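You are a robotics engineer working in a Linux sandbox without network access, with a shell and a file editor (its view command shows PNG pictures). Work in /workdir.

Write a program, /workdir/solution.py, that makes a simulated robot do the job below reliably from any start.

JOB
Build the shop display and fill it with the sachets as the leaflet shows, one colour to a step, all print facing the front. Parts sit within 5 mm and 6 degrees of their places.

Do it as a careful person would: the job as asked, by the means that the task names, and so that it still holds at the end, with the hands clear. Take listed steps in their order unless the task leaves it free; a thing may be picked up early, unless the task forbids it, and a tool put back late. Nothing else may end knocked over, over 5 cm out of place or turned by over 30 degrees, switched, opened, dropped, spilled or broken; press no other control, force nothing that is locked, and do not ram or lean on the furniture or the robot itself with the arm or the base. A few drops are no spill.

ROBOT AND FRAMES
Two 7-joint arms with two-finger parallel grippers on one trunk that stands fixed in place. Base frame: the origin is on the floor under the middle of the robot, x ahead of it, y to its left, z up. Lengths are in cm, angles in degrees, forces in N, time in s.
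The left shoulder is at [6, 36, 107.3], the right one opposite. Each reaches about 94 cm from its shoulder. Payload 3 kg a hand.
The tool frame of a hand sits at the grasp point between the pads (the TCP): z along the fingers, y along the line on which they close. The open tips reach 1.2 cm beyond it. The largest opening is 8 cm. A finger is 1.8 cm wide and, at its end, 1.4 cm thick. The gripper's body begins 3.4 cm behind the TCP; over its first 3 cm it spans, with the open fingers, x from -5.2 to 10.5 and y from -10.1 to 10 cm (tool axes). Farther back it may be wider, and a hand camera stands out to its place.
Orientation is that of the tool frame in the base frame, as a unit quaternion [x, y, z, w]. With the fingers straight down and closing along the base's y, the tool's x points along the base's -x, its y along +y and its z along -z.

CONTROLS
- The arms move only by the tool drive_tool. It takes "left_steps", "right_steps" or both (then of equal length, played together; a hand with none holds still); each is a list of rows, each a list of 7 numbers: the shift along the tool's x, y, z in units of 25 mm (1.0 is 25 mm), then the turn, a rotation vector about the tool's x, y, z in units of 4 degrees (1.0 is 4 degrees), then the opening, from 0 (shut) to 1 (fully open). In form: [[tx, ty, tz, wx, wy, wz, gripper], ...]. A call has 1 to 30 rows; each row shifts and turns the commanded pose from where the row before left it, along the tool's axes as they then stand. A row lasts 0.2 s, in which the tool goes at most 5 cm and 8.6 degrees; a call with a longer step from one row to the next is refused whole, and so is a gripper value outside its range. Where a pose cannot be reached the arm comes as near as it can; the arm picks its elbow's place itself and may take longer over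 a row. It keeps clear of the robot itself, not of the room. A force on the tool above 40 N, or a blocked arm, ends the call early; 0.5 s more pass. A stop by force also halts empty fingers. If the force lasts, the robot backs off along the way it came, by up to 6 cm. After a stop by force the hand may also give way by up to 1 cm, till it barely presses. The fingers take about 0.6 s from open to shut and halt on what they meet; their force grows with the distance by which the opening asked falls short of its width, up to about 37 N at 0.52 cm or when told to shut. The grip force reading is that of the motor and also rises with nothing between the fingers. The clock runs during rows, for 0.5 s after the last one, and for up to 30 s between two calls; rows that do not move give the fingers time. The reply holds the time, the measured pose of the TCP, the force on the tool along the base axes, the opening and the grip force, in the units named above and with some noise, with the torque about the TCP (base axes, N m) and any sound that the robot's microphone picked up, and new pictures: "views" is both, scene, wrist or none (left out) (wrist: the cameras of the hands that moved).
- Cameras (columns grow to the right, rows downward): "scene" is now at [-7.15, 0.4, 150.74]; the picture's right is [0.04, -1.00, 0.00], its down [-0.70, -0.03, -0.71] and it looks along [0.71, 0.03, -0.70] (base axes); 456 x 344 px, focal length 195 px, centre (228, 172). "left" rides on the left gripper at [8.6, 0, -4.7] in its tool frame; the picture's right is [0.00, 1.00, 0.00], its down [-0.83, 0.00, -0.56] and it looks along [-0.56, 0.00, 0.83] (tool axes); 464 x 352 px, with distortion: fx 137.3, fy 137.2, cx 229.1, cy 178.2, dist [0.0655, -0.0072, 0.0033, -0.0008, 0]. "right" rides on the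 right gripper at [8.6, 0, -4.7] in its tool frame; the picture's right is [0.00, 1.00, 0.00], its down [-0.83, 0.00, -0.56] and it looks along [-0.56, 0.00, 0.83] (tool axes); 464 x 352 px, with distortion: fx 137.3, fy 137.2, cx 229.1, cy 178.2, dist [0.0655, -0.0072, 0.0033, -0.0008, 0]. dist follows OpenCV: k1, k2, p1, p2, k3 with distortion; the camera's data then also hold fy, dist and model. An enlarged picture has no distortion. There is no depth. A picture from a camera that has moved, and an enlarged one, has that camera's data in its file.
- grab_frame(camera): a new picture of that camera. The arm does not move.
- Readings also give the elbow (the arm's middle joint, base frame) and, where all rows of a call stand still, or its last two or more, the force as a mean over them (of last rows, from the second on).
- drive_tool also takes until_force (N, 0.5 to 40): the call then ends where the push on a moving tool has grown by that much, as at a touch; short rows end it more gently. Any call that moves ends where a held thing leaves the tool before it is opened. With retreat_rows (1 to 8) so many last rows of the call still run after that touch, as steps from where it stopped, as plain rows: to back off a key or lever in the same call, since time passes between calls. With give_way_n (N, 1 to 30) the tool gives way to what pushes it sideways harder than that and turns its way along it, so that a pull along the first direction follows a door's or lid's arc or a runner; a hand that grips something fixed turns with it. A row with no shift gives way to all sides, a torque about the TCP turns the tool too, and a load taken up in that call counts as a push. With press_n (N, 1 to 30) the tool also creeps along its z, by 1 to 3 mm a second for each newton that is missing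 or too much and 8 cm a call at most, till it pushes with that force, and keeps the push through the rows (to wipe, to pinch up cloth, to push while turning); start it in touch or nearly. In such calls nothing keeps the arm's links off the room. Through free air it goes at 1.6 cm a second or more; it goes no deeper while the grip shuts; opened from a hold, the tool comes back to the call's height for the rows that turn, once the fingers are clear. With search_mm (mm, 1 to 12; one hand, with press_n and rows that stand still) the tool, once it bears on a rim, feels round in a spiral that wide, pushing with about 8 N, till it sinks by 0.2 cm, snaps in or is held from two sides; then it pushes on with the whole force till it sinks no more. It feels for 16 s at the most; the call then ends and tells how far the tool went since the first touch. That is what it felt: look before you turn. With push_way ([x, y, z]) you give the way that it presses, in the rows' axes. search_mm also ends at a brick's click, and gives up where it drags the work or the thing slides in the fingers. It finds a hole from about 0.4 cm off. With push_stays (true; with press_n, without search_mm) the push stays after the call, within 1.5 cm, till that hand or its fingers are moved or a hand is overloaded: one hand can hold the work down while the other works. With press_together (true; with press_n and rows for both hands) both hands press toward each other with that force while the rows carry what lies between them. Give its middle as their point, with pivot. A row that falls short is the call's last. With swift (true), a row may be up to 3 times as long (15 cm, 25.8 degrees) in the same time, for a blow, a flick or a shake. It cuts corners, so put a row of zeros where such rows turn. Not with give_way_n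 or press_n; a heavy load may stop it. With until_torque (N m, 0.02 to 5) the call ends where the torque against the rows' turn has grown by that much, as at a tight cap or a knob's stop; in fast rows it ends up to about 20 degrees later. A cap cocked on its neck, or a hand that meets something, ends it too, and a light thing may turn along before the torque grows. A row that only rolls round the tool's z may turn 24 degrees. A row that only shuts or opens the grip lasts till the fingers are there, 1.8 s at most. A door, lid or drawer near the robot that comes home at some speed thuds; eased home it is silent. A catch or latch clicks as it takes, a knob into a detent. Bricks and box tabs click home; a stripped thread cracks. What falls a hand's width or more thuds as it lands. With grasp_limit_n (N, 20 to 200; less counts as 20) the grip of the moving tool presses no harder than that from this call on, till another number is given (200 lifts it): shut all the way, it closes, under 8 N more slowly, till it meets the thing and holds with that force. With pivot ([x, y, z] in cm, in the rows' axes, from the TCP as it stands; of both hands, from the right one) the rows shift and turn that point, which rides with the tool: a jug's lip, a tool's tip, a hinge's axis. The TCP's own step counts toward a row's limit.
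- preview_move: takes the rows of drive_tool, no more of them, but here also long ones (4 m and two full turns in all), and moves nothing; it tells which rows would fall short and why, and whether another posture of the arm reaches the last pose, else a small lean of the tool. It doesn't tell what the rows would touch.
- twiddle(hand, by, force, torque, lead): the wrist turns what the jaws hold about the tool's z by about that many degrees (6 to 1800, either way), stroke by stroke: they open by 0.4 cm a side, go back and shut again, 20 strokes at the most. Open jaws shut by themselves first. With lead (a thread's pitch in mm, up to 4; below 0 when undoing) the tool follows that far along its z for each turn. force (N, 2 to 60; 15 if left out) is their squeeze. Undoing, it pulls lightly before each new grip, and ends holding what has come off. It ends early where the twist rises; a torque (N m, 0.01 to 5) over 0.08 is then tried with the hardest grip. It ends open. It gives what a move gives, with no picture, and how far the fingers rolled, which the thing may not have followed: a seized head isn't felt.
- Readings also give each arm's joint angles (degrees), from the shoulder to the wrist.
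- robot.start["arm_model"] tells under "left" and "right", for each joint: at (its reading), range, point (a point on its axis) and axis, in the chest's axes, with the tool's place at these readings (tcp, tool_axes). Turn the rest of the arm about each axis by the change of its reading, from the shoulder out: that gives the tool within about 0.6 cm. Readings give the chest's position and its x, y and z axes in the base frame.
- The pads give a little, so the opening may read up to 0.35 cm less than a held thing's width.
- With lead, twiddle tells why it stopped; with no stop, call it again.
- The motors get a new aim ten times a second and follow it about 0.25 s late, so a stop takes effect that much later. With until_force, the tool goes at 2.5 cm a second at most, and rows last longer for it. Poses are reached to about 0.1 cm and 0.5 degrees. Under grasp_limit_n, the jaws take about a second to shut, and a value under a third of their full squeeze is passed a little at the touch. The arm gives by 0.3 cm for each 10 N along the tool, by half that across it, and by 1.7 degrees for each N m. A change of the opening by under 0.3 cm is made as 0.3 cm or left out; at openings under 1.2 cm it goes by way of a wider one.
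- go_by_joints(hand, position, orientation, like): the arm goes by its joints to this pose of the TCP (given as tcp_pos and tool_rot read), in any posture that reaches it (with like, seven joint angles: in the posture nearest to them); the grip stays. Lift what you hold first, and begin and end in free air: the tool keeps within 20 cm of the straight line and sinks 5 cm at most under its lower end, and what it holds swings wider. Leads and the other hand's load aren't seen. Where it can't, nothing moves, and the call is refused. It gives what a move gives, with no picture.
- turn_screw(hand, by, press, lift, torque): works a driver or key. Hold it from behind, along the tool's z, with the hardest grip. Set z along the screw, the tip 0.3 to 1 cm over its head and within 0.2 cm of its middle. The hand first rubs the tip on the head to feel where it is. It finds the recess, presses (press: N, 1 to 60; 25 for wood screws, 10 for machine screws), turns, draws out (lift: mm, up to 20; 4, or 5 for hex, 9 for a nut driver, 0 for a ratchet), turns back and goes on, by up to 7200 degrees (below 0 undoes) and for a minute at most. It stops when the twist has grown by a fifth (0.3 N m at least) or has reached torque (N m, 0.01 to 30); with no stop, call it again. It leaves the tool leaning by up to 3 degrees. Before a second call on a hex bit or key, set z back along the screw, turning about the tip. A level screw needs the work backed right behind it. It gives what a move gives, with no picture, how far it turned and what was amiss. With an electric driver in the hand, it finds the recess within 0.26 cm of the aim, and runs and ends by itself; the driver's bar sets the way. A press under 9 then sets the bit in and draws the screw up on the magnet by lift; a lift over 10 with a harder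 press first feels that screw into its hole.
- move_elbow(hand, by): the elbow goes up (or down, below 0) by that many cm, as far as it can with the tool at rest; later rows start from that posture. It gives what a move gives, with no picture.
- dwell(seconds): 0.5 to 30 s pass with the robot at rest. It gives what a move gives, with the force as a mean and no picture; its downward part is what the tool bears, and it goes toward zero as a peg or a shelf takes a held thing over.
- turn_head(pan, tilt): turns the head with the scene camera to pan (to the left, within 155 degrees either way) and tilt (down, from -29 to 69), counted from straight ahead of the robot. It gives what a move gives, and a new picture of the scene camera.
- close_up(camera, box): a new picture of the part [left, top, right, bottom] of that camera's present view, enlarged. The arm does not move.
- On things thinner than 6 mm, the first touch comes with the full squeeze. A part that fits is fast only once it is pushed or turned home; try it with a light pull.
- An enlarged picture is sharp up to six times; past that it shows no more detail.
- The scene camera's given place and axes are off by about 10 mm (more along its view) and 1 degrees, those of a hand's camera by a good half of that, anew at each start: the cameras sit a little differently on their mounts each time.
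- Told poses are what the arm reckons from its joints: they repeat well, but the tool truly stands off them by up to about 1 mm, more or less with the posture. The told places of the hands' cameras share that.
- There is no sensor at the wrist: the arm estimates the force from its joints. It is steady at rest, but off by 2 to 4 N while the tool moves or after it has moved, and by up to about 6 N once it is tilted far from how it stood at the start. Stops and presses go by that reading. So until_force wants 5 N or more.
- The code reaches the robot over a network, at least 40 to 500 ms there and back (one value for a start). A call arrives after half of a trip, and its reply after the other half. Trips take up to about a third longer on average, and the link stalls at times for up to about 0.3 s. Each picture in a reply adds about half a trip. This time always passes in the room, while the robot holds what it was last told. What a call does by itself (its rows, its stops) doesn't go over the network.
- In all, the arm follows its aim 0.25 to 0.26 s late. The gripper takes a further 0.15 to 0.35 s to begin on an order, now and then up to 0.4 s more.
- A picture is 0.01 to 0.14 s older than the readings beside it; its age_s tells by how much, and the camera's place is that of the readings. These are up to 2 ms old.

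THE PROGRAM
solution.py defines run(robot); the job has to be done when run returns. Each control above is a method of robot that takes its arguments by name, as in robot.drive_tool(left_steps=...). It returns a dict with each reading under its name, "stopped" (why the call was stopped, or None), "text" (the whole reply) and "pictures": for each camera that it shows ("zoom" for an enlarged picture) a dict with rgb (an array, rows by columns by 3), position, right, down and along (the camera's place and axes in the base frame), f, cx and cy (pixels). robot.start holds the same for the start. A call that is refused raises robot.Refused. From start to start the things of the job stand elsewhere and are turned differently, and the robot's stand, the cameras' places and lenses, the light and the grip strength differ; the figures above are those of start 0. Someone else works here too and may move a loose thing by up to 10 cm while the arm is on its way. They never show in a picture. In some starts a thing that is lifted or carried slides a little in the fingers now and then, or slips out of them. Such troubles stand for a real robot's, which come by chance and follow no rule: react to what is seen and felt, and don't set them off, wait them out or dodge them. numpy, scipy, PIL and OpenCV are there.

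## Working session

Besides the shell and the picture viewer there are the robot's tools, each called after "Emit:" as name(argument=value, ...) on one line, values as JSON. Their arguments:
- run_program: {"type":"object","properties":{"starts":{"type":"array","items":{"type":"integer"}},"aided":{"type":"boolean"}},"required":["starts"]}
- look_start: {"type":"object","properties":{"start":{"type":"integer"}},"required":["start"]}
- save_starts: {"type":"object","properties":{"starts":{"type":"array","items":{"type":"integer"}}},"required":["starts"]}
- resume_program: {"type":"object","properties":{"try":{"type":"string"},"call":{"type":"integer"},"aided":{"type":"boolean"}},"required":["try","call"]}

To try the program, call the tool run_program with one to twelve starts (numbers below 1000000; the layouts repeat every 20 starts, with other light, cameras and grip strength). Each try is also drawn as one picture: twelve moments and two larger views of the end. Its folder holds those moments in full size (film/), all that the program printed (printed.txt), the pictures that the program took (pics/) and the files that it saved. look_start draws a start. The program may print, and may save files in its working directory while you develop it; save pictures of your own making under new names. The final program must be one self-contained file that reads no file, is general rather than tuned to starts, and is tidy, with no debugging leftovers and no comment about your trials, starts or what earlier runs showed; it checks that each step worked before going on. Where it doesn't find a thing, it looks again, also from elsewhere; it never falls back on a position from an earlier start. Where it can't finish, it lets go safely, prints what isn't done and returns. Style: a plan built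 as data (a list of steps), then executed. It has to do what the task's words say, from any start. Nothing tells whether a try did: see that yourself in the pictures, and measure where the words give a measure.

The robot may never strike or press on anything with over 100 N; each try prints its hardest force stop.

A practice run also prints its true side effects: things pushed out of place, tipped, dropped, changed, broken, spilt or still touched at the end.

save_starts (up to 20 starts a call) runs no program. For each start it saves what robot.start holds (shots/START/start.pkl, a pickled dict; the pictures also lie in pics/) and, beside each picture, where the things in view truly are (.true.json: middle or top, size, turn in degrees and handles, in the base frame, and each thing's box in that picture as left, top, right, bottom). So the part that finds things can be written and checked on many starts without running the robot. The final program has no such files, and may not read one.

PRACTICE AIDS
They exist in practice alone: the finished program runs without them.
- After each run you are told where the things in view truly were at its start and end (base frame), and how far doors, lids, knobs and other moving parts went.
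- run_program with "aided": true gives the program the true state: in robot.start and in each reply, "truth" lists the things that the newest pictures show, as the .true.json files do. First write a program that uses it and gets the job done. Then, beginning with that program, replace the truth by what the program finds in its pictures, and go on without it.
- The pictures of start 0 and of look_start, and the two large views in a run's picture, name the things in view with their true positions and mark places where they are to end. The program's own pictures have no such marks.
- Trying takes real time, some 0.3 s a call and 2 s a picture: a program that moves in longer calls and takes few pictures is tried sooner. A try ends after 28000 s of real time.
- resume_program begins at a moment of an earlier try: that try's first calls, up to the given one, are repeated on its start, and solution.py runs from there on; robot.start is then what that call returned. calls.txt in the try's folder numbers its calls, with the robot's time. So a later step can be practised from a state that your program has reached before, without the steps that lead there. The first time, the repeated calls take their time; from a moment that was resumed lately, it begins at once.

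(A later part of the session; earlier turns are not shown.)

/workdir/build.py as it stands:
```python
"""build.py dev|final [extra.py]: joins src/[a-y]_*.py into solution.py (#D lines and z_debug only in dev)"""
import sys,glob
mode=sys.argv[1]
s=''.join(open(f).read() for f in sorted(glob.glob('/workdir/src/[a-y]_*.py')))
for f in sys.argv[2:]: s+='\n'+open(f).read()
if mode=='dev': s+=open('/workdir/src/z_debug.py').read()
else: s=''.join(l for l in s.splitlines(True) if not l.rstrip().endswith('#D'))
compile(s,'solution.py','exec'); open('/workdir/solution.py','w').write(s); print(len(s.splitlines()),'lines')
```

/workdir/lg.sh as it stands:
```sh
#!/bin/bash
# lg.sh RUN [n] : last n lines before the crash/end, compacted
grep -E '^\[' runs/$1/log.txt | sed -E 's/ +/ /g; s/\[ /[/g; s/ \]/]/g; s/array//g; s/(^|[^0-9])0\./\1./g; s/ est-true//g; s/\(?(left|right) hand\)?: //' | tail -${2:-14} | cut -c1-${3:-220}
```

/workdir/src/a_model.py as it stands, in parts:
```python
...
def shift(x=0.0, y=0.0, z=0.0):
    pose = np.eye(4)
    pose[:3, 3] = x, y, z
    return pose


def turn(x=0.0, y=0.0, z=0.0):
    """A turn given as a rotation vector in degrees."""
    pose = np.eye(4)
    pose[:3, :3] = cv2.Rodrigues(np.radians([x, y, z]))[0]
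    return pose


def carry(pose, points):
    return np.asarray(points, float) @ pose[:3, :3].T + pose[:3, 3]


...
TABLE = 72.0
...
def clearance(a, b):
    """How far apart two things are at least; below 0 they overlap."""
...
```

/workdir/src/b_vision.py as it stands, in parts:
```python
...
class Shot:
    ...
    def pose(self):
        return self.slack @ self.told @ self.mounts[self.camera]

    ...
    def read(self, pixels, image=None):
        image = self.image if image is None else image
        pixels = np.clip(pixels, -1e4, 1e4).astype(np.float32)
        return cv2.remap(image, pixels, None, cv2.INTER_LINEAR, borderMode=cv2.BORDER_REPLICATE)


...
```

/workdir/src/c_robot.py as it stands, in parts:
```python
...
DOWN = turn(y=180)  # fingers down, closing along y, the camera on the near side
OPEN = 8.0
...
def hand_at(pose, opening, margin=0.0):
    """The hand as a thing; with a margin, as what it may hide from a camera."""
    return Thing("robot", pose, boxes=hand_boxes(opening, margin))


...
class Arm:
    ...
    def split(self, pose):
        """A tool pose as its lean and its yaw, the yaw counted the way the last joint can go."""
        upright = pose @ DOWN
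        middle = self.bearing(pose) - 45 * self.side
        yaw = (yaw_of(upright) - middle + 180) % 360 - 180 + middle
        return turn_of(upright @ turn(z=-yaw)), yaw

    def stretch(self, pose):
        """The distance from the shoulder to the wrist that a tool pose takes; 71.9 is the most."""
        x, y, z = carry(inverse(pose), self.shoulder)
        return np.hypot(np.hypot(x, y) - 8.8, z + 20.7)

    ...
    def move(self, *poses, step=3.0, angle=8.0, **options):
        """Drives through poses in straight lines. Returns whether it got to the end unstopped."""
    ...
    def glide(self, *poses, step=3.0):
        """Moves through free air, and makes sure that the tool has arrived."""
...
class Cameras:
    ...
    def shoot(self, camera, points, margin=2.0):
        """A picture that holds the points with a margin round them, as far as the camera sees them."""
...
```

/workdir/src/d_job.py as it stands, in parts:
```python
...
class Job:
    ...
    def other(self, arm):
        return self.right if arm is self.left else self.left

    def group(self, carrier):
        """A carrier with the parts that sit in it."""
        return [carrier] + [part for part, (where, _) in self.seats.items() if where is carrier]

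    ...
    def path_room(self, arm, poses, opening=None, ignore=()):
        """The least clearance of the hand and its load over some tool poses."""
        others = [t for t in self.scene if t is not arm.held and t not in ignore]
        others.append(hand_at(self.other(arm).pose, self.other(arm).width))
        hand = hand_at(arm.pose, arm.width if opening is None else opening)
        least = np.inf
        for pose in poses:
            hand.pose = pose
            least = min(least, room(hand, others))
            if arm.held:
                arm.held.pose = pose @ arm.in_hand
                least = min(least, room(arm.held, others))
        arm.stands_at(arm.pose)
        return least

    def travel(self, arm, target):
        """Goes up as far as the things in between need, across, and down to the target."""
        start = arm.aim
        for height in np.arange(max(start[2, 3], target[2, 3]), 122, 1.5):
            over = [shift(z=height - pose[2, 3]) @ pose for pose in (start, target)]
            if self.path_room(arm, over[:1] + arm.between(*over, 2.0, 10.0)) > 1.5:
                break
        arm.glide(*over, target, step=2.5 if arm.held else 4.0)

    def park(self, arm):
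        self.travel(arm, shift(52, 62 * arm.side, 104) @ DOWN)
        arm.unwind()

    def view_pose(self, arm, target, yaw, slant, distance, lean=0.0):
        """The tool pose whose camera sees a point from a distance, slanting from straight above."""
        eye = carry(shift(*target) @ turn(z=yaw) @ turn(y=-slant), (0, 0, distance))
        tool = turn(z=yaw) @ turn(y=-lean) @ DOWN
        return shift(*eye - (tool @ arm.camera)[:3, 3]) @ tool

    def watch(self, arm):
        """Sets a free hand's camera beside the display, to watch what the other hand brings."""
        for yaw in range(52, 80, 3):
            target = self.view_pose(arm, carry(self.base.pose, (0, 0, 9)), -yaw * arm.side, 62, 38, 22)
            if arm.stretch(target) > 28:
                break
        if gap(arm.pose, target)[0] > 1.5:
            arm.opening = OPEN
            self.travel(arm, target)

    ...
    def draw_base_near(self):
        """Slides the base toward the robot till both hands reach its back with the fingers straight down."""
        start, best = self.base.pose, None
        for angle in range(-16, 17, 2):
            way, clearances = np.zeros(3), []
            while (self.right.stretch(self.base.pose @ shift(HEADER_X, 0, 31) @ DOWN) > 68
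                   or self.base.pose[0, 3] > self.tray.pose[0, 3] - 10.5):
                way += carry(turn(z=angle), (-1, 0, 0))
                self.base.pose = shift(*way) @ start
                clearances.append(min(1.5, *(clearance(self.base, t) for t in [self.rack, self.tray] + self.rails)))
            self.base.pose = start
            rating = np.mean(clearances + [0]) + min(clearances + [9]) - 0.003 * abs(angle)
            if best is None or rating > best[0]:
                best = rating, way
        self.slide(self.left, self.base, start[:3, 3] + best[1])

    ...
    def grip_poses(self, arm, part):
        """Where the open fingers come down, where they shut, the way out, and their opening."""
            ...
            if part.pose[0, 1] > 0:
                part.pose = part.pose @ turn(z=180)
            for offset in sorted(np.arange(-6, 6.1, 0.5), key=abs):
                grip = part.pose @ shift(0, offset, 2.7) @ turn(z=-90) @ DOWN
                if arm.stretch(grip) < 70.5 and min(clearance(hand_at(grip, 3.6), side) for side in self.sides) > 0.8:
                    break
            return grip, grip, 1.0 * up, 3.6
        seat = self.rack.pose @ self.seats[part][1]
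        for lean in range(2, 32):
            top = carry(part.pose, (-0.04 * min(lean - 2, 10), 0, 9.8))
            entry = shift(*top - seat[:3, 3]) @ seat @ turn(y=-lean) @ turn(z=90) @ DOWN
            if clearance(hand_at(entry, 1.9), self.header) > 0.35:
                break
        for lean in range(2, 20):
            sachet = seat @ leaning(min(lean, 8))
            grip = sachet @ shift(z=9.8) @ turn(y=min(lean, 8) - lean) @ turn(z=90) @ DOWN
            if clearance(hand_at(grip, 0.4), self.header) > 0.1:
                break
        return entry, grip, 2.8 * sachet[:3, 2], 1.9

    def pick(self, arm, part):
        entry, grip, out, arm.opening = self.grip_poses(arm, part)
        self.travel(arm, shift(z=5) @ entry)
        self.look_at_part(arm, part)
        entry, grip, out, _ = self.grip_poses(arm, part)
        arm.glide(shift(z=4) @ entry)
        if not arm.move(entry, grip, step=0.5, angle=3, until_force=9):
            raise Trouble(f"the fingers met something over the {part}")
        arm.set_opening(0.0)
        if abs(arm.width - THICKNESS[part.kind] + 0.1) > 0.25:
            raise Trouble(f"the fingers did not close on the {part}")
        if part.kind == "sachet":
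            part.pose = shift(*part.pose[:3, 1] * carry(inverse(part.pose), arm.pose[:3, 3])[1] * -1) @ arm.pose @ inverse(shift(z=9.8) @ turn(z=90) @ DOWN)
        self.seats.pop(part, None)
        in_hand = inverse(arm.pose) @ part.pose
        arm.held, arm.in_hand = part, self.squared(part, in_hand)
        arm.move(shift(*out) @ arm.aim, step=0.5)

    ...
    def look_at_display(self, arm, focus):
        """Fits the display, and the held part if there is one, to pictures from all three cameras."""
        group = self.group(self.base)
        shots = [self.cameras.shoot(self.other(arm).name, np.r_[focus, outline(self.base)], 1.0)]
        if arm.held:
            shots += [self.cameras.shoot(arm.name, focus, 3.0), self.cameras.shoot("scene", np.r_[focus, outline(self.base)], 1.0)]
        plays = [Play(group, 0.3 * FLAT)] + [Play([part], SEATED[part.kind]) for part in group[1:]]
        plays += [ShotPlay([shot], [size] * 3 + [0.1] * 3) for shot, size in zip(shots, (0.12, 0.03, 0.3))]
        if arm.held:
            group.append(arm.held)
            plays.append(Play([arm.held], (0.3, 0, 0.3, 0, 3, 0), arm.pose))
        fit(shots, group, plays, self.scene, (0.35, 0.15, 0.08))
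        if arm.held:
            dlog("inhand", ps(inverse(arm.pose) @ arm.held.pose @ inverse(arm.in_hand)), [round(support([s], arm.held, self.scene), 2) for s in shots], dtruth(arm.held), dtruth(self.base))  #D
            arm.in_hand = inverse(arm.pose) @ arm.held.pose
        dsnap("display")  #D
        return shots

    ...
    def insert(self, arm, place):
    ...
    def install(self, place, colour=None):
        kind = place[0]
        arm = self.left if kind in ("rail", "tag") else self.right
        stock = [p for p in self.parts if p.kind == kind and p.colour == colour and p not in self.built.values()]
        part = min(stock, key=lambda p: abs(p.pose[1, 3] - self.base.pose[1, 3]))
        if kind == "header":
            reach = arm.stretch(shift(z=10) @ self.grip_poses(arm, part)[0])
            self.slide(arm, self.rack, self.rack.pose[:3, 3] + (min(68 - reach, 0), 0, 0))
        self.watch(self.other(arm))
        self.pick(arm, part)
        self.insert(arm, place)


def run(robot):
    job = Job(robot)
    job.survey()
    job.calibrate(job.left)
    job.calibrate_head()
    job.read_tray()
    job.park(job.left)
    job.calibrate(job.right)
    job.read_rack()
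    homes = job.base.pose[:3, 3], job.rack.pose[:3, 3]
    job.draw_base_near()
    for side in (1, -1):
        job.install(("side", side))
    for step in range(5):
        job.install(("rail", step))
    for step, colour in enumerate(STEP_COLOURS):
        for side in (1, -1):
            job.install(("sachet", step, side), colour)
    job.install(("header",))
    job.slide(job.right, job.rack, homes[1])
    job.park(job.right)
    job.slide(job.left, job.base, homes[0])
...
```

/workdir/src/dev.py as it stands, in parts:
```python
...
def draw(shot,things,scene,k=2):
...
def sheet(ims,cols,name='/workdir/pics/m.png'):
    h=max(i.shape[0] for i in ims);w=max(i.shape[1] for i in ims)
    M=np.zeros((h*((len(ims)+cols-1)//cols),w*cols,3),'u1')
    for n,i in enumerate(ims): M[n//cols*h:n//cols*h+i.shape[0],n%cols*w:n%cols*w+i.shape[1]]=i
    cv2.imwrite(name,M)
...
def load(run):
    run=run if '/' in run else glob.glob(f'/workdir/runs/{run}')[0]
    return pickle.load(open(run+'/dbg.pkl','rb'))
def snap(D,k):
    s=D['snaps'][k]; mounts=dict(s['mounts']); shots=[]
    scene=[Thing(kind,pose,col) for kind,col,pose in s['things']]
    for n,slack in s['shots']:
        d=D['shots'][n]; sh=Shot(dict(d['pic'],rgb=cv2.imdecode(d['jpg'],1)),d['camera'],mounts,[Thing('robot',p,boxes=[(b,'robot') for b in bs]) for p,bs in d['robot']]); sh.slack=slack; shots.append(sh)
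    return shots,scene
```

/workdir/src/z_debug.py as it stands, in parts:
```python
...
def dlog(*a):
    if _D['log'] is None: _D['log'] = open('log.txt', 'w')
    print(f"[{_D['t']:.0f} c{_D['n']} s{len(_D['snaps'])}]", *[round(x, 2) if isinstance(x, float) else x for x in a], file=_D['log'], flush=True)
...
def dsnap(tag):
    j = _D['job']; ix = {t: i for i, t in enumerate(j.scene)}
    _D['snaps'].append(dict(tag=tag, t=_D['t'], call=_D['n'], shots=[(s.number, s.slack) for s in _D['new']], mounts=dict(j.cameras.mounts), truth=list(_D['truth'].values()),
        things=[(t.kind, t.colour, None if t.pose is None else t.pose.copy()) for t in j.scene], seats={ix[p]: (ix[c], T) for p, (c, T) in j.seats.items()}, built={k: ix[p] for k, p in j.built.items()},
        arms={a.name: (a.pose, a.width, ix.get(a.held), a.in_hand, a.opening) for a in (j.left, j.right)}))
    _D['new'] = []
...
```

Emit:
run_program(starts=[1,4,9,12,14,15], aided=true)

```text
start 1: the program ran to its end; ended at 365 s after 221 calls; force stops 0; side effects: shop bluepea0 is still touched; picture: runs/013_start1/film.png
truly, at the start (base frame, cm): display base middle [70.9, 3.0, 73.0], turned -87.0 degrees; stepped side middle [66.3, -35.3, 79.0], turned -90.0 degrees; stepped side middle [66.3, -39.7, 79.0], turned -90.0 degrees; pocket rail middle [73.7, 41.2, 74.0], turned -2.0 degrees; pocket rail middle [73.5, 36.2, 74.0], turned -2.0 degrees; pocket rail middle [73.3, 31.2, 74.0], turned -2.0 degrees; pocket rail middle [73.2, 26.2, 74.0], turned -2.0 degrees; pocket rail middle [73.0, 21.2, 74.0], turned -2.0 degrees; moringa sachet middle [68.3, -26.4, 77.8], turned -90.0 degrees; moringa sachet middle [61.1, -17.0, 77.8], turned -90.0 degrees; roselle sachet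 middle [71.9, -26.4, 77.8], turned -90.0 degrees; roselle sachet middle [64.7, -17.0, 77.8], turned -90.0 degrees; lemongrass sachet middle [57.5, -17.0, 77.8], turned -90.0 degrees; lemongrass sachet middle [64.7, -26.4, 77.8], turned -90.0 degrees; blue pea sachet middle [61.1, -26.4, 77.8], turned -90.0 degrees; blue pea sachet middle [71.9, -17.0, 77.8], turned -90.0 degrees
truly, at the end (base frame, cm): display base middle [59.5, 2.5, 73.0], turned -88.0 degrees; stepped side middle [60.6, 12.4, 79.0], turned -87.0 degrees; stepped side middle [61.5, -7.3, 79.0], turned -88.0 degrees; pocket rail middle [65.8, 2.7, 82.4], turned -87.0 degrees; pocket rail middle [62.8, 2.6, 80.8], turned -88.0 degrees; pocket rail middle [59.8, 2.5, 79.2], turned -88.0 degrees; pocket rail middle [56.7, 2.3, 77.6], turned -87.0 degrees; pocket rail middle [53.7, 2.1, 76.0], turned -88.0 degrees; moringa sachet middle [53.8, -2.7, 80.4], turned -87.0 degrees; moringa sachet middle [53.1, 6.8, 80.4], turned -88.0 degrees; roselle sachet middle [71.9, -26.4, 77.8], turned -90.0 degrees; roselle sachet middle [56.8, 7.2, 82.0], turned -87.0 degrees; lemongrass sachet middle [57.5, -17.0, 77.8], turned -90.0 degrees; lemongrass sachet middle [64.7, -26.4, 77.8], turned -90.0 degrees; blue pea sachet middle [61.1, -26.4, 77.8], turned -90.0 degrees; blue pea sachet middle [71.9, -17.0, 77.8], turned -90.0 degrees
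thing over the {part}")
<run_path>.Trouble: the fingers met something over the red sachet

start 4: the program ran to its end; ended at 422 s after 243 calls; force stops 0; side effects: shop bluepea0 is still touched; picture: runs/013_start4/film.png
truly, at the start (base frame, cm): display base middle [64.6, -2.1, 73.0], turned -85.0 degrees; stepped side middle [61.3, -40.3, 79.0], turned -90.0 degrees; stepped side middle [61.3, -44.7, 79.0], turned -90.0 degrees; pocket rail middle [68.4, 35.3, 74.0], turned -4.0 degrees; pocket rail middle [68.1, 30.3, 74.0], turned -4.0 degrees; pocket rail middle [67.8, 25.3, 74.0], turned -4.0 degrees; pocket rail middle [67.5, 20.3, 74.0], turned -4.0 degrees; pocket rail middle [67.2, 15.3, 74.0], turned -4.0 degrees; moringa sachet middle [63.3, -31.4, 77.8], turned -90.0 degrees; moringa sachet middle [56.1, -22.0, 77.8], turned -90.0 degrees; roselle sachet middle [66.9, -31.4, 77.8], turned -90.0 degrees; roselle sachet middle [59.7, -22.0, 77.8], turned -90.0 degrees; lemongrass sachet middle [52.5, -22.0, 77.8], turned -90.0 degrees; lemongrass sachet middle [59.7, -31.4, 77.8], turned -90.0 degrees; blue pea sachet middle [56.1, -31.4, 77.8], turned -90.0 degrees; blue pea sachet middle [66.9, -22.0, 77.8], turned -90.0 degrees
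truly, at the end (base frame, cm): display base middle [53.9, -2.6, 73.0], turned -86.0 degrees; stepped side middle [54.7, 7.3, 79.0], turned -86.0 degrees; stepped side middle [56.2, -12.3, 79.0], turned -86.0 degrees; pocket rail middle [60.1, -2.1, 82.4], turned -86.0 degrees; pocket rail middle [57.1, -2.4, 80.8], turned -86.0 degrees; pocket rail middle [54.1, -2.6, 79.2], turned -86.0 degrees; pocket rail middle [51.2, -2.8, 77.6], turned -86.0 degrees; pocket rail middle [48.2, -3.1, 76.0], turned -86.0 degrees; moringa sachet middle [48.3, -7.7, 80.4], turned -86.0 degrees; moringa sachet middle [47.5, 1.7, 80.4], turned -86.0 degrees; roselle sachet middle [66.9, -31.4, 77.8], turned -90.0 degrees; roselle sachet middle [51.0, 2.0, 82.0], turned -85.0 degrees; lemongrass sachet middle [52.5, -22.0, 77.8], turned -90.0 degrees; lemongrass sachet middle [59.7, -31.4, 77.8], turned -90.0 degrees; blue pea sachet middle [56.1, -31.4, 77.8], turned -90.0 degrees; blue pea sachet middle [66.9, -22.0, 77.8], turned -90.0 degrees
thing over the {part}")
<run_path>.Trouble: the fingers met something over the red sachet

start 9: the program ran to its end; ended at 204 s after 113 calls; force stops 0; side effects: none; picture: runs/013_start9/film.png
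truly, at the start (base frame, cm): display base middle [66.3, 3.7, 73.0], turned -87.0 degrees; stepped side middle [61.6, -35.9, 79.0], turned -86.0 degrees; stepped side middle [62.0, -40.3, 79.0], turned -86.0 degrees; pocket rail middle [68.8, 40.3, 74.0], turned 0.0 degrees; pocket rail middle [68.8, 35.3, 74.0], turned 0.0 degrees; pocket rail middle [68.8, 30.3, 74.0], turned 0.0 degrees; pocket rail middle [68.8, 25.3, 74.0], turned 0.0 degrees; pocket rail middle [68.8, 20.3, 74.0], turned 0.0 degrees; moringa sachet middle [63.0, -26.9, 77.8], turned -86.0 degrees; moringa sachet middle [55.2, -18.1, 77.8], turned -86.0 degrees; roselle sachet middle [66.6, -26.7, 77.8], turned -86.0 degrees; roselle sachet middle [58.8, -17.8, 77.8], turned -86.0 degrees; lemongrass sachet middle [51.6, -18.3, 77.8], turned -86.0 degrees; lemongrass sachet middle [59.4, -27.2, 77.8], turned -86.0 degrees; blue pea sachet middle [55.9, -27.4, 77.8], turned -86.0 degrees; blue pea sachet middle [66.0, -17.3, 77.8], turned -86.0 degrees
truly, at the end (base frame, cm): display base middle [54.9, 1.5, 73.0], turned -86.0 degrees; stepped side middle [55.7, 11.4, 79.0], turned -86.0 degrees; stepped side middle [56.9, -8.2, 79.0], turned -86.0 degrees; pocket rail middle [68.8, 40.3, 74.0], turned 0.0 degrees; pocket rail middle [68.8, 35.3, 74.0], turned 0.0 degrees; pocket rail middle [68.8, 30.3, 74.0], turned 0.0 degrees; pocket rail middle [68.7, 23.8, 73.7], turned 0.0 degrees; pocket rail middle [49.0, 1.1, 76.0], turned -86.0 degrees; moringa sachet middle [63.0, -27.0, 77.8], turned -86.0 degrees; moringa sachet middle [55.2, -18.1, 77.8], turned -86.0 degrees; roselle sachet middle [66.6, -26.7, 77.8], turned -86.0 degrees; roselle sachet middle [58.8, -17.9, 77.8],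 turned -86.0 degrees; lemongrass sachet middle [51.6, -18.4, 77.8], turned -86.0 degrees; lemongrass sachet middle [59.4, -27.2, 77.8], turned -86.0 degrees; blue pea sachet middle [55.8, -27.5, 77.8], turned -86.0 degrees; blue pea sachet middle [65.9, -17.4, 77.8], turned -86.0 degrees
eld} slipped out of the fingers")
<run_path>.Slipped: the rail slipped out of the fingers

start 12: the program ran to its end; ended at 103 s after 51 calls; force stops 0; side effects: none; picture: runs/013_start12/film.png
truly, at the start (base frame, cm): display base middle [65.0, -6.8, 73.0], turned -87.0 degrees; stepped side middle [61.3, -45.3, 79.0], turned -90.0 degrees; stepped side middle [61.3, -49.7, 79.0], turned -90.0 degrees; pocket rail middle [67.9, 30.9, 74.0], turned 2.0 degrees; pocket rail middle [68.0, 25.9, 74.0], turned 2.0 degrees; pocket rail middle [68.2, 20.9, 74.0], turned 2.0 degrees; pocket rail middle [68.4, 15.9, 74.0], turned 2.0 degrees; pocket rail middle [68.6, 10.9, 74.0], turned 2.0 degrees; moringa sachet middle [63.3, -36.4, 77.8], turned -90.0 degrees; moringa sachet middle [56.1, -27.0, 77.8], turned -90.0 degrees; roselle sachet middle [66.9, -36.4, 77.8], turned -90.0 degrees; roselle sachet middle [59.7, -27.0, 77.8], turned -90.0 degrees; lemongrass sachet middle [52.5, -27.0, 77.8], turned -90.0 degrees; lemongrass sachet middle [59.7, -36.4, 77.8], turned -90.0 degrees; blue pea sachet middle [56.1, -36.4, 77.8], turned -90.0 degrees; blue pea sachet middle [66.9, -27.0, 77.8], turned -90.0 degrees
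truly, at the end (base frame, cm): display base middle [54.2, -7.4, 73.0], turned -88.0 degrees; stepped side middle [62.0, -45.3, 79.8], turned -90.0 degrees; stepped side middle [61.3, -49.7, 79.0], turned -90.0 degrees; pocket rail middle [67.9, 30.9, 74.0], turned 2.0 degrees; pocket rail middle [68.0, 25.9, 74.0], turned 2.0 degrees; pocket rail middle [68.2, 20.9, 74.0], turned 2.0 degrees; pocket rail middle [68.4, 15.9, 74.0], turned 2.0 degrees; pocket rail middle [68.6, 10.9, 74.0], turned 2.0 degrees; moringa sachet middle [63.3, -36.4, 77.8], turned -90.0 degrees; moringa sachet middle [56.1, -27.0, 77.8], turned -90.0 degrees; roselle sachet middle [66.9, -36.4, 77.8], turned -90.0 degrees; roselle sachet middle [59.7, -27.0, 77.8], turned -90.0 degrees; lemongrass sachet middle [52.5, -27.0, 77.8], turned -90.0 degrees; lemongrass sachet middle [59.7, -36.4, 77.8], turned -90.0 degrees; blue pea sachet middle [56.1, -36.4, 77.8], turned -90.0 degrees; blue pea sachet middle [66.9, -27.0, 77.8], turned -90.0 degrees
eld} slipped out of the fingers")
<run_path>.Slipped: the side slipped out of the fingers

start 14: the program ran to its end; ended at 97 s after 51 calls; force stops 0; side effects: none; picture: runs/013_start14/film.png
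truly, at the start (base frame, cm): display base middle [68.6, 8.1, 73.0], turned -96.0 degrees; stepped side middle [65.3, -30.4, 79.0], turned -91.0 degrees; stepped side middle [65.2, -34.8, 79.0], turned -91.0 degrees; pocket rail middle [72.8, 45.2, 74.0], turned -1.0 degrees; pocket rail middle [72.7, 40.2, 74.0], turned -1.0 degrees; pocket rail middle [72.7, 35.2, 74.0], turned -1.0 degrees; pocket rail middle [69.9, 29.5, 74.0], turned -4.0 degrees; pocket rail middle [72.6, 25.2, 74.0], turned -1.0 degrees; moringa sachet middle [67.5, -21.6, 77.8], turned -91.0 degrees; moringa sachet middle [60.5, -12.0, 77.8], turned -91.0 degrees; roselle sachet middle [71.1, -21.7, 77.8], turned -91.0 degrees; roselle sachet middle [64.1, -12.1, 77.8], turned -91.0 degrees; lemongrass sachet middle [56.9, -11.9, 77.8], turned -91.0 degrees; lemongrass sachet middle [63.9, -21.5, 77.8], turned -91.0 degrees; blue pea sachet middle [60.3, -21.4, 77.8], turned -91.0 degrees; blue pea sachet middle [71.3, -12.3, 77.8], turned -91.0 degrees
truly, at the end (base frame, cm): display base middle [58.2, 7.9, 73.0], turned -96.0 degrees; stepped side middle [65.8, -31.6, 77.9], turned -90.0 degrees; stepped side middle [65.1, -35.4, 79.0], turned -91.0 degrees; pocket rail middle [72.8, 45.2, 74.0], turned -1.0 degrees; pocket rail middle [72.7, 40.2, 74.0], turned -1.0 degrees; pocket rail middle [72.7, 35.2, 74.0], turned -1.0 degrees; pocket rail middle [69.9, 29.5, 74.0], turned -4.0 degrees; pocket rail middle [72.6, 25.2, 74.0], turned -1.0 degrees; moringa sachet middle [67.5, -21.6, 77.8], turned -91.0 degrees; moringa sachet middle [60.5, -12.0, 77.8], turned -91.0 degrees; roselle sachet middle [71.6, -21.5, 77.8], turned -91.0 degrees; roselle sachet middle [64.1, -12.1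, 77.8], turned -91.0 degrees; lemongrass sachet middle [56.9, -11.9, 77.8], turned -91.0 degrees; lemongrass sachet middle [63.9, -21.5, 77.8], turned -91.0 degrees; blue pea sachet middle [60.3, -21.4, 77.8], turned -91.0 degrees; blue pea sachet middle [71.3, -12.3, 77.8], turned -91.0 degrees
eld} slipped out of the fingers")
<run_path>.Slipped: the side slipped out of the fingers

start 15: the program ran to its end; ended at 361 s after 208 calls; force stops 0; side effects: shop moringa1 is still touched; picture: runs/013_start15/film.png
truly, at the start (base frame, cm): display base middle [68.0, -2.8, 73.0], turned -88.0 degrees; stepped side middle [62.0, -41.3, 79.0], turned -87.0 degrees; stepped side middle [62.2, -45.7, 79.0], turned -87.0 degrees; pocket rail middle [66.1, 35.4, 74.0], turned 1.0 degrees; pocket rail middle [66.2, 30.4, 74.0], turned 1.0 degrees; pocket rail middle [66.3, 25.4, 74.0], turned 1.0 degrees; pocket rail middle [66.4, 20.4, 74.0], turned 1.0 degrees; pocket rail middle [66.5, 15.4, 74.0], turned 1.0 degrees; moringa sachet middle [63.5, -32.3, 77.8], turned -87.0 degrees; moringa sachet middle [55.7, -23.4, 77.8], turned -87.0 degrees; roselle sachet middle [67.1, -32.1, 77.8], turned -87.0 degrees; roselle sachet middle [59.3, -23.2, 77.8], turned -87.0 degrees; lemongrass sachet middle [52.1, -23.6, 77.8], turned -87.0 degrees; lemongrass sachet middle [59.9, -32.5, 77.8], turned -87.0 degrees; blue pea sachet middle [56.3, -32.7, 77.8], turned -87.0 degrees; blue pea sachet middle [66.5, -22.7, 77.8], turned -87.0 degrees
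truly, at the end (base frame, cm): display base middle [52.4, -3.5, 73.0], turned -88.0 degrees; stepped side middle [53.6, 6.4, 79.0], turned -88.0 degrees; stepped side middle [54.3, -13.3, 79.0], turned -88.0 degrees; pocket rail middle [58.6, -3.3, 82.4], turned -88.0 degrees; pocket rail middle [55.6, -3.4, 80.8], turned -88.0 degrees; pocket rail middle [52.6, -3.4, 79.2], turned -88.0 degrees; pocket rail middle [49.6, -3.7, 77.6], turned -88.0 degrees; pocket rail middle [46.6, -3.8, 76.0], turned -88.0 degrees; moringa sachet middle [63.5, -32.3, 77.8], turned -87.0 degrees; moringa sachet middle [46.5, 0.1, 83.4], turned -88.0 degrees; roselle sachet middle [67.1, -32.1, 77.8], turned -87.0 degrees; roselle sachet middle [59.3, -23.2, 77.8], turned -87.0 degrees; lemongrass sachet middle [52.1, -23.6, 77.8], turned -87.0 degrees; lemongrass sachet middle [59.9, -32.5, 77.8], turned -87.0 degrees; blue pea sachet middle [56.3, -32.7, 77.8], turned -87.0 degrees; blue pea sachet middle [66.5, -22.7, 77.8], turned -87.0 degrees
oes not go into its slot")
<run_path>.Trouble: the green sachet does not go into its slot
```

```bash
cd /workdir; for s in 9 12 14; do ./lg.sh 013_start$s 5 | grep mv; done; ./lg.sh 013_start1 6; grep -v " mv\|mouths" runs/013_start15/log.txt | tail -13 | head -6 | cut -c1-220; cat > ends.py <<'E'
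exec(open('/workdir/src/dev.py').read())
ims=[]
for r in sys.argv[3:]:
    r,*k=r.split(':'); D=load(r); shots,scene=snap(D,int(k[0]) if k else -1); ims.append(draw(shots[int(k[1]) if k else -1],scene if len(k)>2 else [],scene,float(sys.argv[2])))
sheet(ims,int(sys.argv[1]))
E
python3 ends.py 3 1.1 013_start9 013_start12 013_start14 013_start1:-2:0:o 013_start15:-2:0:o 013_start15:-2:1:o
```

```text
[202 c110 s17] mv l [68.65 25.14 76.3] err [-.03 . -.11] .3 F [.5 .1 -1.] w 2.18 q [0 43 10 105 -13 32 18]
[203 c111 s17] mv l [51.84 1.26 81.65] err [16.74 23.84 8.] 85.5 F [1.2 -.5 -1.3] w .0 q [-2 27 13 107 -8 45 15] STOP row 6 the held thing left the tool
[99 c47 s7] mv r [64.25 -45.18 81.22] err [.02 -.04 -.] .2 F [.9 .2 1.3] w .58 q [-32 31 19 124 -28 15 11]
[101 c48 s7] mv r [64.25 -45.16 83.42] err [.04 -.05 -.03] .1 F [.4 -2.7 -2.] w .58 q [-33 28 22 125 -26 17 9]
[102 c49 s7] mv r [58.48 2.61 83.6] err [5.73 -47.78 7.02] 2.5 F [-.2 -.7 .5] w .0 q [-39 19 29 127 -17 25 2] STOP row 4 the held thing left the tool
[92 c47 s7] mv r [68.18 -30.26 81.23] err [.02 -.04 .01] .4 F [-.3 1.5 .8] w .58 q [-20 36 24 116 -40 22 35]
[94 c48 s7] mv r [68.18 -30.23 83.43] err [.02 -.08 -.04] .4 F [.2 1.7 -1.5] w .58 q [-22 33 26 117 -37 24 33]
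[97 c49 s7] mv r [63.74 17.28 83.61] err [3.75 -39.68 10.5] 3.4 F [.7 -.3 .2] w .0 q [-21 22 35 116 -28 36 34] STOP row 9 the held thing left the tool EXTRA {'heard': 'thud'}
[362 c216 s36] mv r [71.25 -26.62 87.36] err [-.07 .05 -.08] .1 F [-.1 -.3 .4] w 1.88 q [-34 39 43 113 -64 26 -36]
[362 c217 s36] look red sachet .95 <sachet [.07 -.22 .] yaw -90.0 tilt 3>
[363 c218 s37] mv r [71.3 -26.62 86.36] err [-.07 .04 -.05] .3 F [-.5 1.2 1.9] w 1.88 q [-33 40 41 112 -66 26 -35]
[365 c219 s37] mv r [71.05 -26.63 82.31] err [.28 .07 .79] 4.7 F [-.7 . 1.8] w 1.88 q [-30 43 38 110 -69 24 -32] STOP row 8 touch
[365 c219 s37] CRASH pick:990 < install:1105 < run:1126 < run:1178 Trouble('the fingers met something over the red sachet')
[365 c219 s37] END real 555.27 cpu 25.01
[306 c166 s27] look green sachet 0.88 <sachet est-true [ 0.08 -0.12  0.  ] yaw -87.0 tilt 3>
[318 c174 s28] inhand [-0.31  0.06 -0.19 -0.   -2.27  0.18] [0.88, 0.55, 0.0] <sachet est-true [-0.14  0.29  0.12] yaw -88.0 tilt 0> <base est-true [ 0.15 -0.05  0.  ] yaw -88.0 tilt 0>
[323 c176 s29] entry green sachet -0.3 [-0.03 -0.02  0.03] [0.1 2.3 0.5]
[325 c181 s29] inhand [-0.16  0.01  0.04  0.   -1.37 -0.02] [0.9, 0.43, 0.0] <sachet est-true [-0.11  0.58  0.11] yaw -88.0 tilt 3> <base est-true [ 0.14 -0.07  0.  ] yaw -88.0 tilt 0>
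[331 c183 s30] entry green sachet -0.22 [0.   0.01 0.02] [-0.7  2.1  3. ]
[333 c188 s30] inhand [-0.01 -0.02  0.02  0.    0.73 -0.02] [0.79, 0.53, 0.03] <sachet est-true [-0.08  0.48  0.02] yaw -88.0 tilt 4> <base est-true [ 0.16 -0.05  0.  ] yaw -88.0 tilt 0>
```

View /workdir/pics/m.png

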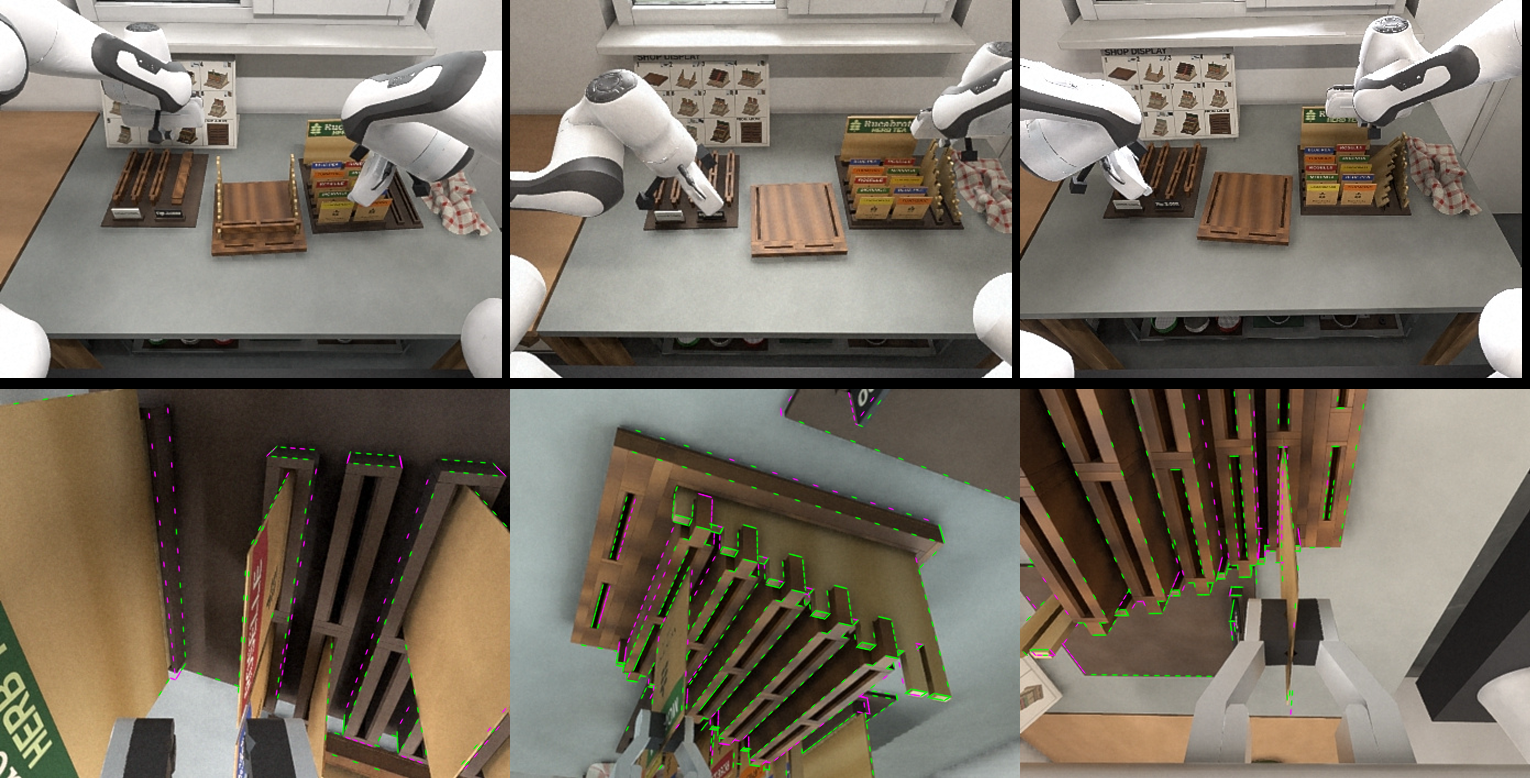

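```bash
cd /workdir && for s in 1 4; do ./lg.sh 013_start$s 500 | grep -E "inhand|entry|seat|calib" | sed -E 's/ yaw [-0-9.]+//g' | cut -c1-150 | awk '/entry/{printf "   E %s",$(NF-6); next} /seat/{print " S",$7; next} {printf "%s%s", $0, (/calib/?"\n":"")}' ; done
```

```text
[26 c15 s1] calib left [-.14 -.38 .76 -.57 .65 -.29] [70.89 3.03 72. . . 2.9] [1.0, .87, .99, .99]
[52 c30 s3] calib right [.19 -.43 .5 -.37 -.83 .05] [71.07 2.91 72. . . 2.56] [.99, .88, .99, .97]
[101 c53 s7] inhand [.14 .07 -.01 -.01 -.2 -.03] [.45, .64, .51] <side [-.11 .07 -.14] tilt 0> <base [-.07 .09 .] tilt 0>   E .69 S .08
[128 c70 s10] inhand [.03 .08 .02 -.02 .04 -.08] [.7, .63, .57] <side [-.04 .07 -.14] tilt 0> <base [-.03 .11 .] tilt 0>   E .61 S .06
[157 c88 s13] inhand [-.14 -.06 -.03 . .19 .19] [.92, .69, .78] <rail [-.07 -.03 -.] tilt 0> <base [-.05 -.09 .] tilt 0>   E .7 S .11
[183 c105 s16] inhand [-.07 -.19 -.13 -. .8 -.35] [.97, .75, .87] <rail [-.2 .03 .07] tilt 0> <base [-.06 .02 .] tilt 0>   E .62 S .12
[209 c122 s19] inhand [-.04 -.24 -.06 -. .7 -.21] [.89, .87, .83] <rail [-.26 .07 .04] tilt 1> <base [-.07 .04 .] tilt 0>   E .71 S .07
[235 c139 s22] inhand [-.07 -.22 -.1 -. .29 -.21] [.88, .82, .84] <rail [-.19 .08 .07] tilt 0> <base [-.07 .06 .] tilt 0>   E .68 S .17
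[261 c156 s25] inhand [-.1 -.23 -.15 -. .77 -.29] [.72, .88, .76] <rail [-.23 . .14] tilt 0> <base [-.09 .02 .] tilt 0>   E .72 S .16
[290 c174 s28] inhand [-.06 .05 -.04 -. -.16 -.32] [.76, .84, .74] <sachet [.03 -.26 .01] tilt 0> <base [.11 -.2 .] tilt 0>   E .67 S .11
[319 c191 s31] inhand [-.1 -.04 .06 -. -.62 .24] [.66, .87, .67] <sachet [.11 -.22 -.06] tilt 0> <base [.1 -.21 .] tilt 0>   E .71 S .05
[346 c208 s34] inhand [-.15 -.08 -.04 . .92 .14] [.57, .59, .94] <sachet [.22 -.23 .01] tilt 0> <base [.11 -.21 .] tilt 0>   E .75 S .06
[28 c15 s1] calib left [-.07 .47 -.32 -.23 -.03 -.57] [64.67 -2.06 72. . . 5.08] [1.0, .8, .9, .83]
[57 c30 s3] calib right [.33 -.33 -.14 -.66 .14 .28] [64.68 -2.04 72. . . 4.38] [.98, .89, 1.0, .98]
[111 c53 s7] inhand [.05 .11 .15 .01 .44 .06] [.63, .71, .61] <side [-.03 .1 -.25] tilt 0> <base [.1 .08 .] tilt 0>   E .75 S -.01
[140 c70 s10] inhand [-.15 .13 . -.01 1.21 -.05] [.72, .72, .74] <side [.1 .09 -.02] tilt 0> <base [.11 .14 .] tilt 0>   E -.09[149 c78 s11] inhand [-.03 -. .05 .01 1.83 .02] [.7, .68, .75] <side [.11 .15 -.03] tilt 0> <base [.1 .14 .] tilt 0>   E .03[157 c85 s12] inhand [.02 -. -.01 .01 2.25 .03] [.75, .71, .77] <side [.15 .06 -.05] tilt 1> <base [.09 .14 .] tilt 0>   E -.03[163 c92 s13] inhand [-.04 -.01 .06 .01 .11 .03] [.71, .67, .74] <side [.13 .12 -.04] tilt 1> <base [.12 .13 .] tilt 0>   E .64 S .02
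[196 c110 s16] inhand [-.04 -.18 -.04 -. .43 .14] [.5, .53, .64] <rail [-.23 .08 .1] tilt 0> <base [.01 .12 .] tilt 0>   E .65 S .08
[224 c127 s19] inhand [-.07 -.13 -.04 -. .54 -.36] [.61, .5, .72] <rail [-.18 .13 .06] tilt 0> <base [.04 .1 .] tilt 0>   E .73 S .07
[252 c144 s22] inhand [-.06 -.13 -.05 . .71 -.33] [.53, .51, .7] <rail [-.11 .12 .08] tilt 0> <base [.04 .1 .] tilt 0>   E .76 S .06
[281 c161 s25] inhand [-.07 -.11 -.03 -. .63 -.36] [.82, .63, .77] <rail [-.09 .1 .08] tilt 0> <base [.04 .08 .] tilt 0>   E .66 S .08
[310 c178 s28] inhand [-.08 -.1 -.08 . .73 -.41] [.78, .62, .85] <rail [-.12 .12 .12] tilt 0> <base [.04 .06 .] tilt 0>   E .62 S .09
[341 c196 s31] inhand [.22 .02 .04 -. -.44 -.58] [.82, .16, .0] <sachet [.18 -.23 -.2] tilt 0> <base [.18 -.05 .] tilt 0>   E .66 S .05
[371 c213 s34] inhand [.18 .08 -.03 -. -.57 .33] [.95, .65, .87] <sachet [.13 -.06 -.07] tilt 0> <base [.13 -.04 .] tilt 0>   E .68 S .06
[400 c230 s37] inhand [.08 .01 .03 -. -.31 .05] [.54, .33, .85] <sachet [.19 -.1 -.07] tilt 0> <base [.17 -.02 .] tilt 0>   E .64 S .05
```

```bash
cd /workdir && python3 - <<'E'
p='src/d_job.py'; s=open(p).read()
def rep(a,b,n=1):
    global s
    assert a in s, a
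    s=s.replace(a,b)
rep('''        for yaw in range(52, 80, 3):
            target = self.view_pose(arm, carry(self.base.pose, (0, 0, 9)), -yaw * arm.side, 62, 38, 22)
            if arm.stretch(target) > 28:
                break
''','''        for yaw in range(50, 62, 2):
            target = self.view_pose(arm, carry(self.base.pose, (0, 0, 9)), -yaw * arm.side, 60, 38, 72 - yaw)
            if arm.stretch(target) > 25:
                break
''')
rep("self.base.pose[0, 3] > self.tray.pose[0, 3] - 10.5","self.base.pose[0, 3] > min(self.rails, key=lambda r: r.pose[1, 3]).pose[0, 3] - 11.5")
rep("            group.append(arm.held)\n","            group = group + [arm.held]\n")
rep('''        for lean in range(2, 32):
            top = carry(part.pose, (-0.04 * min(lean - 2, 10), 0, 9.8))
            entry = shift(*top - seat[:3, 3]) @ seat @ turn(y=-lean) @ turn(z=90) @ DOWN
            if clearance(hand_at(entry, 1.9), self.header) > 0.35:
                break
''','''        entries = []
        for lean, (ahead, opening) in itertools.product((2, 7, 11, 13, 15, 17, 19, 22), ((0, 1.9), (0.35, 1.9), (0.6, 2.3), (1.2, 3.6))):
            top = carry(part.pose, (-ahead, 0, 9.8))
            entry = shift(*top - seat[:3, 3]) @ seat @ turn(y=-lean) @ turn(z=90) @ DOWN
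            free = self.path_room(arm, [shift(z=z) @ entry for z in (0, 1, 4)], opening)
            entries.append((min(free, 0.45) - 0.002 * lean - 0.02 * ahead, len(entries), entry, opening))
        free, _, entry, opening = max(entries)
        dlog("entry pose", free, _)  #D
''')
rep("2.8 * sachet[:3, 2], 1.9","2.8 * sachet[:3, 2], opening")
rep('''        entry, grip, out, _ = self.grip_poses(arm, part)
''','''        entry, grip, out, arm.opening = self.grip_poses(arm, part)
''')
rep('''        arm.glide(*over, target, step=2.5 if arm.held else 4.0)
''','''        if arm.held:
            arm.move(over[0], step=1.0)
        arm.glide(*over, target, step=2.5 if arm.held else 3.5)
''')
rep('''        self.watch(self.other(arm))
        self.pick(arm, part)
        self.insert(arm, place)
''','''        self.watch(self.other(arm))
        was = part.centre
        try:
            self.pick(arm, part)
            self.insert(arm, place)
        except Slipped:
            arm.held, part.pose = None, None
            dlog("SLIP", part, was, arm.pose[:3, 3])
            self.park(self.other(arm))
            self.ring(arm, was)
            if kind in ("side", "rail"):
                raise
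            self.built[place] = part

    def ring(self, arm, centre):
        arm.opening, shots = OPEN, []
        centre = np.array([centre[0], centre[1], TABLE + 4])
        for x, y in ((-20, -9), (-10, -14), (-3, -5), (-3, 5), (-10, 14), (-20, 9), (-12, 0)):
            tool = turn(y=-8) @ DOWN
            target = shift(*centre + (x, y, 30) - (tool @ arm.camera)[:3, 3]) @ tool
            while arm.stretch(target) > 69:
                target = shift(-1) @ target
            self.travel(arm, target)
            shots.append(self.cameras.shoot(arm.name, [centre], 17))
        dsnap("ring")
''')
open(p,'w').write(s)
E
python3 build.py dev
```

```text
1213 lines
```

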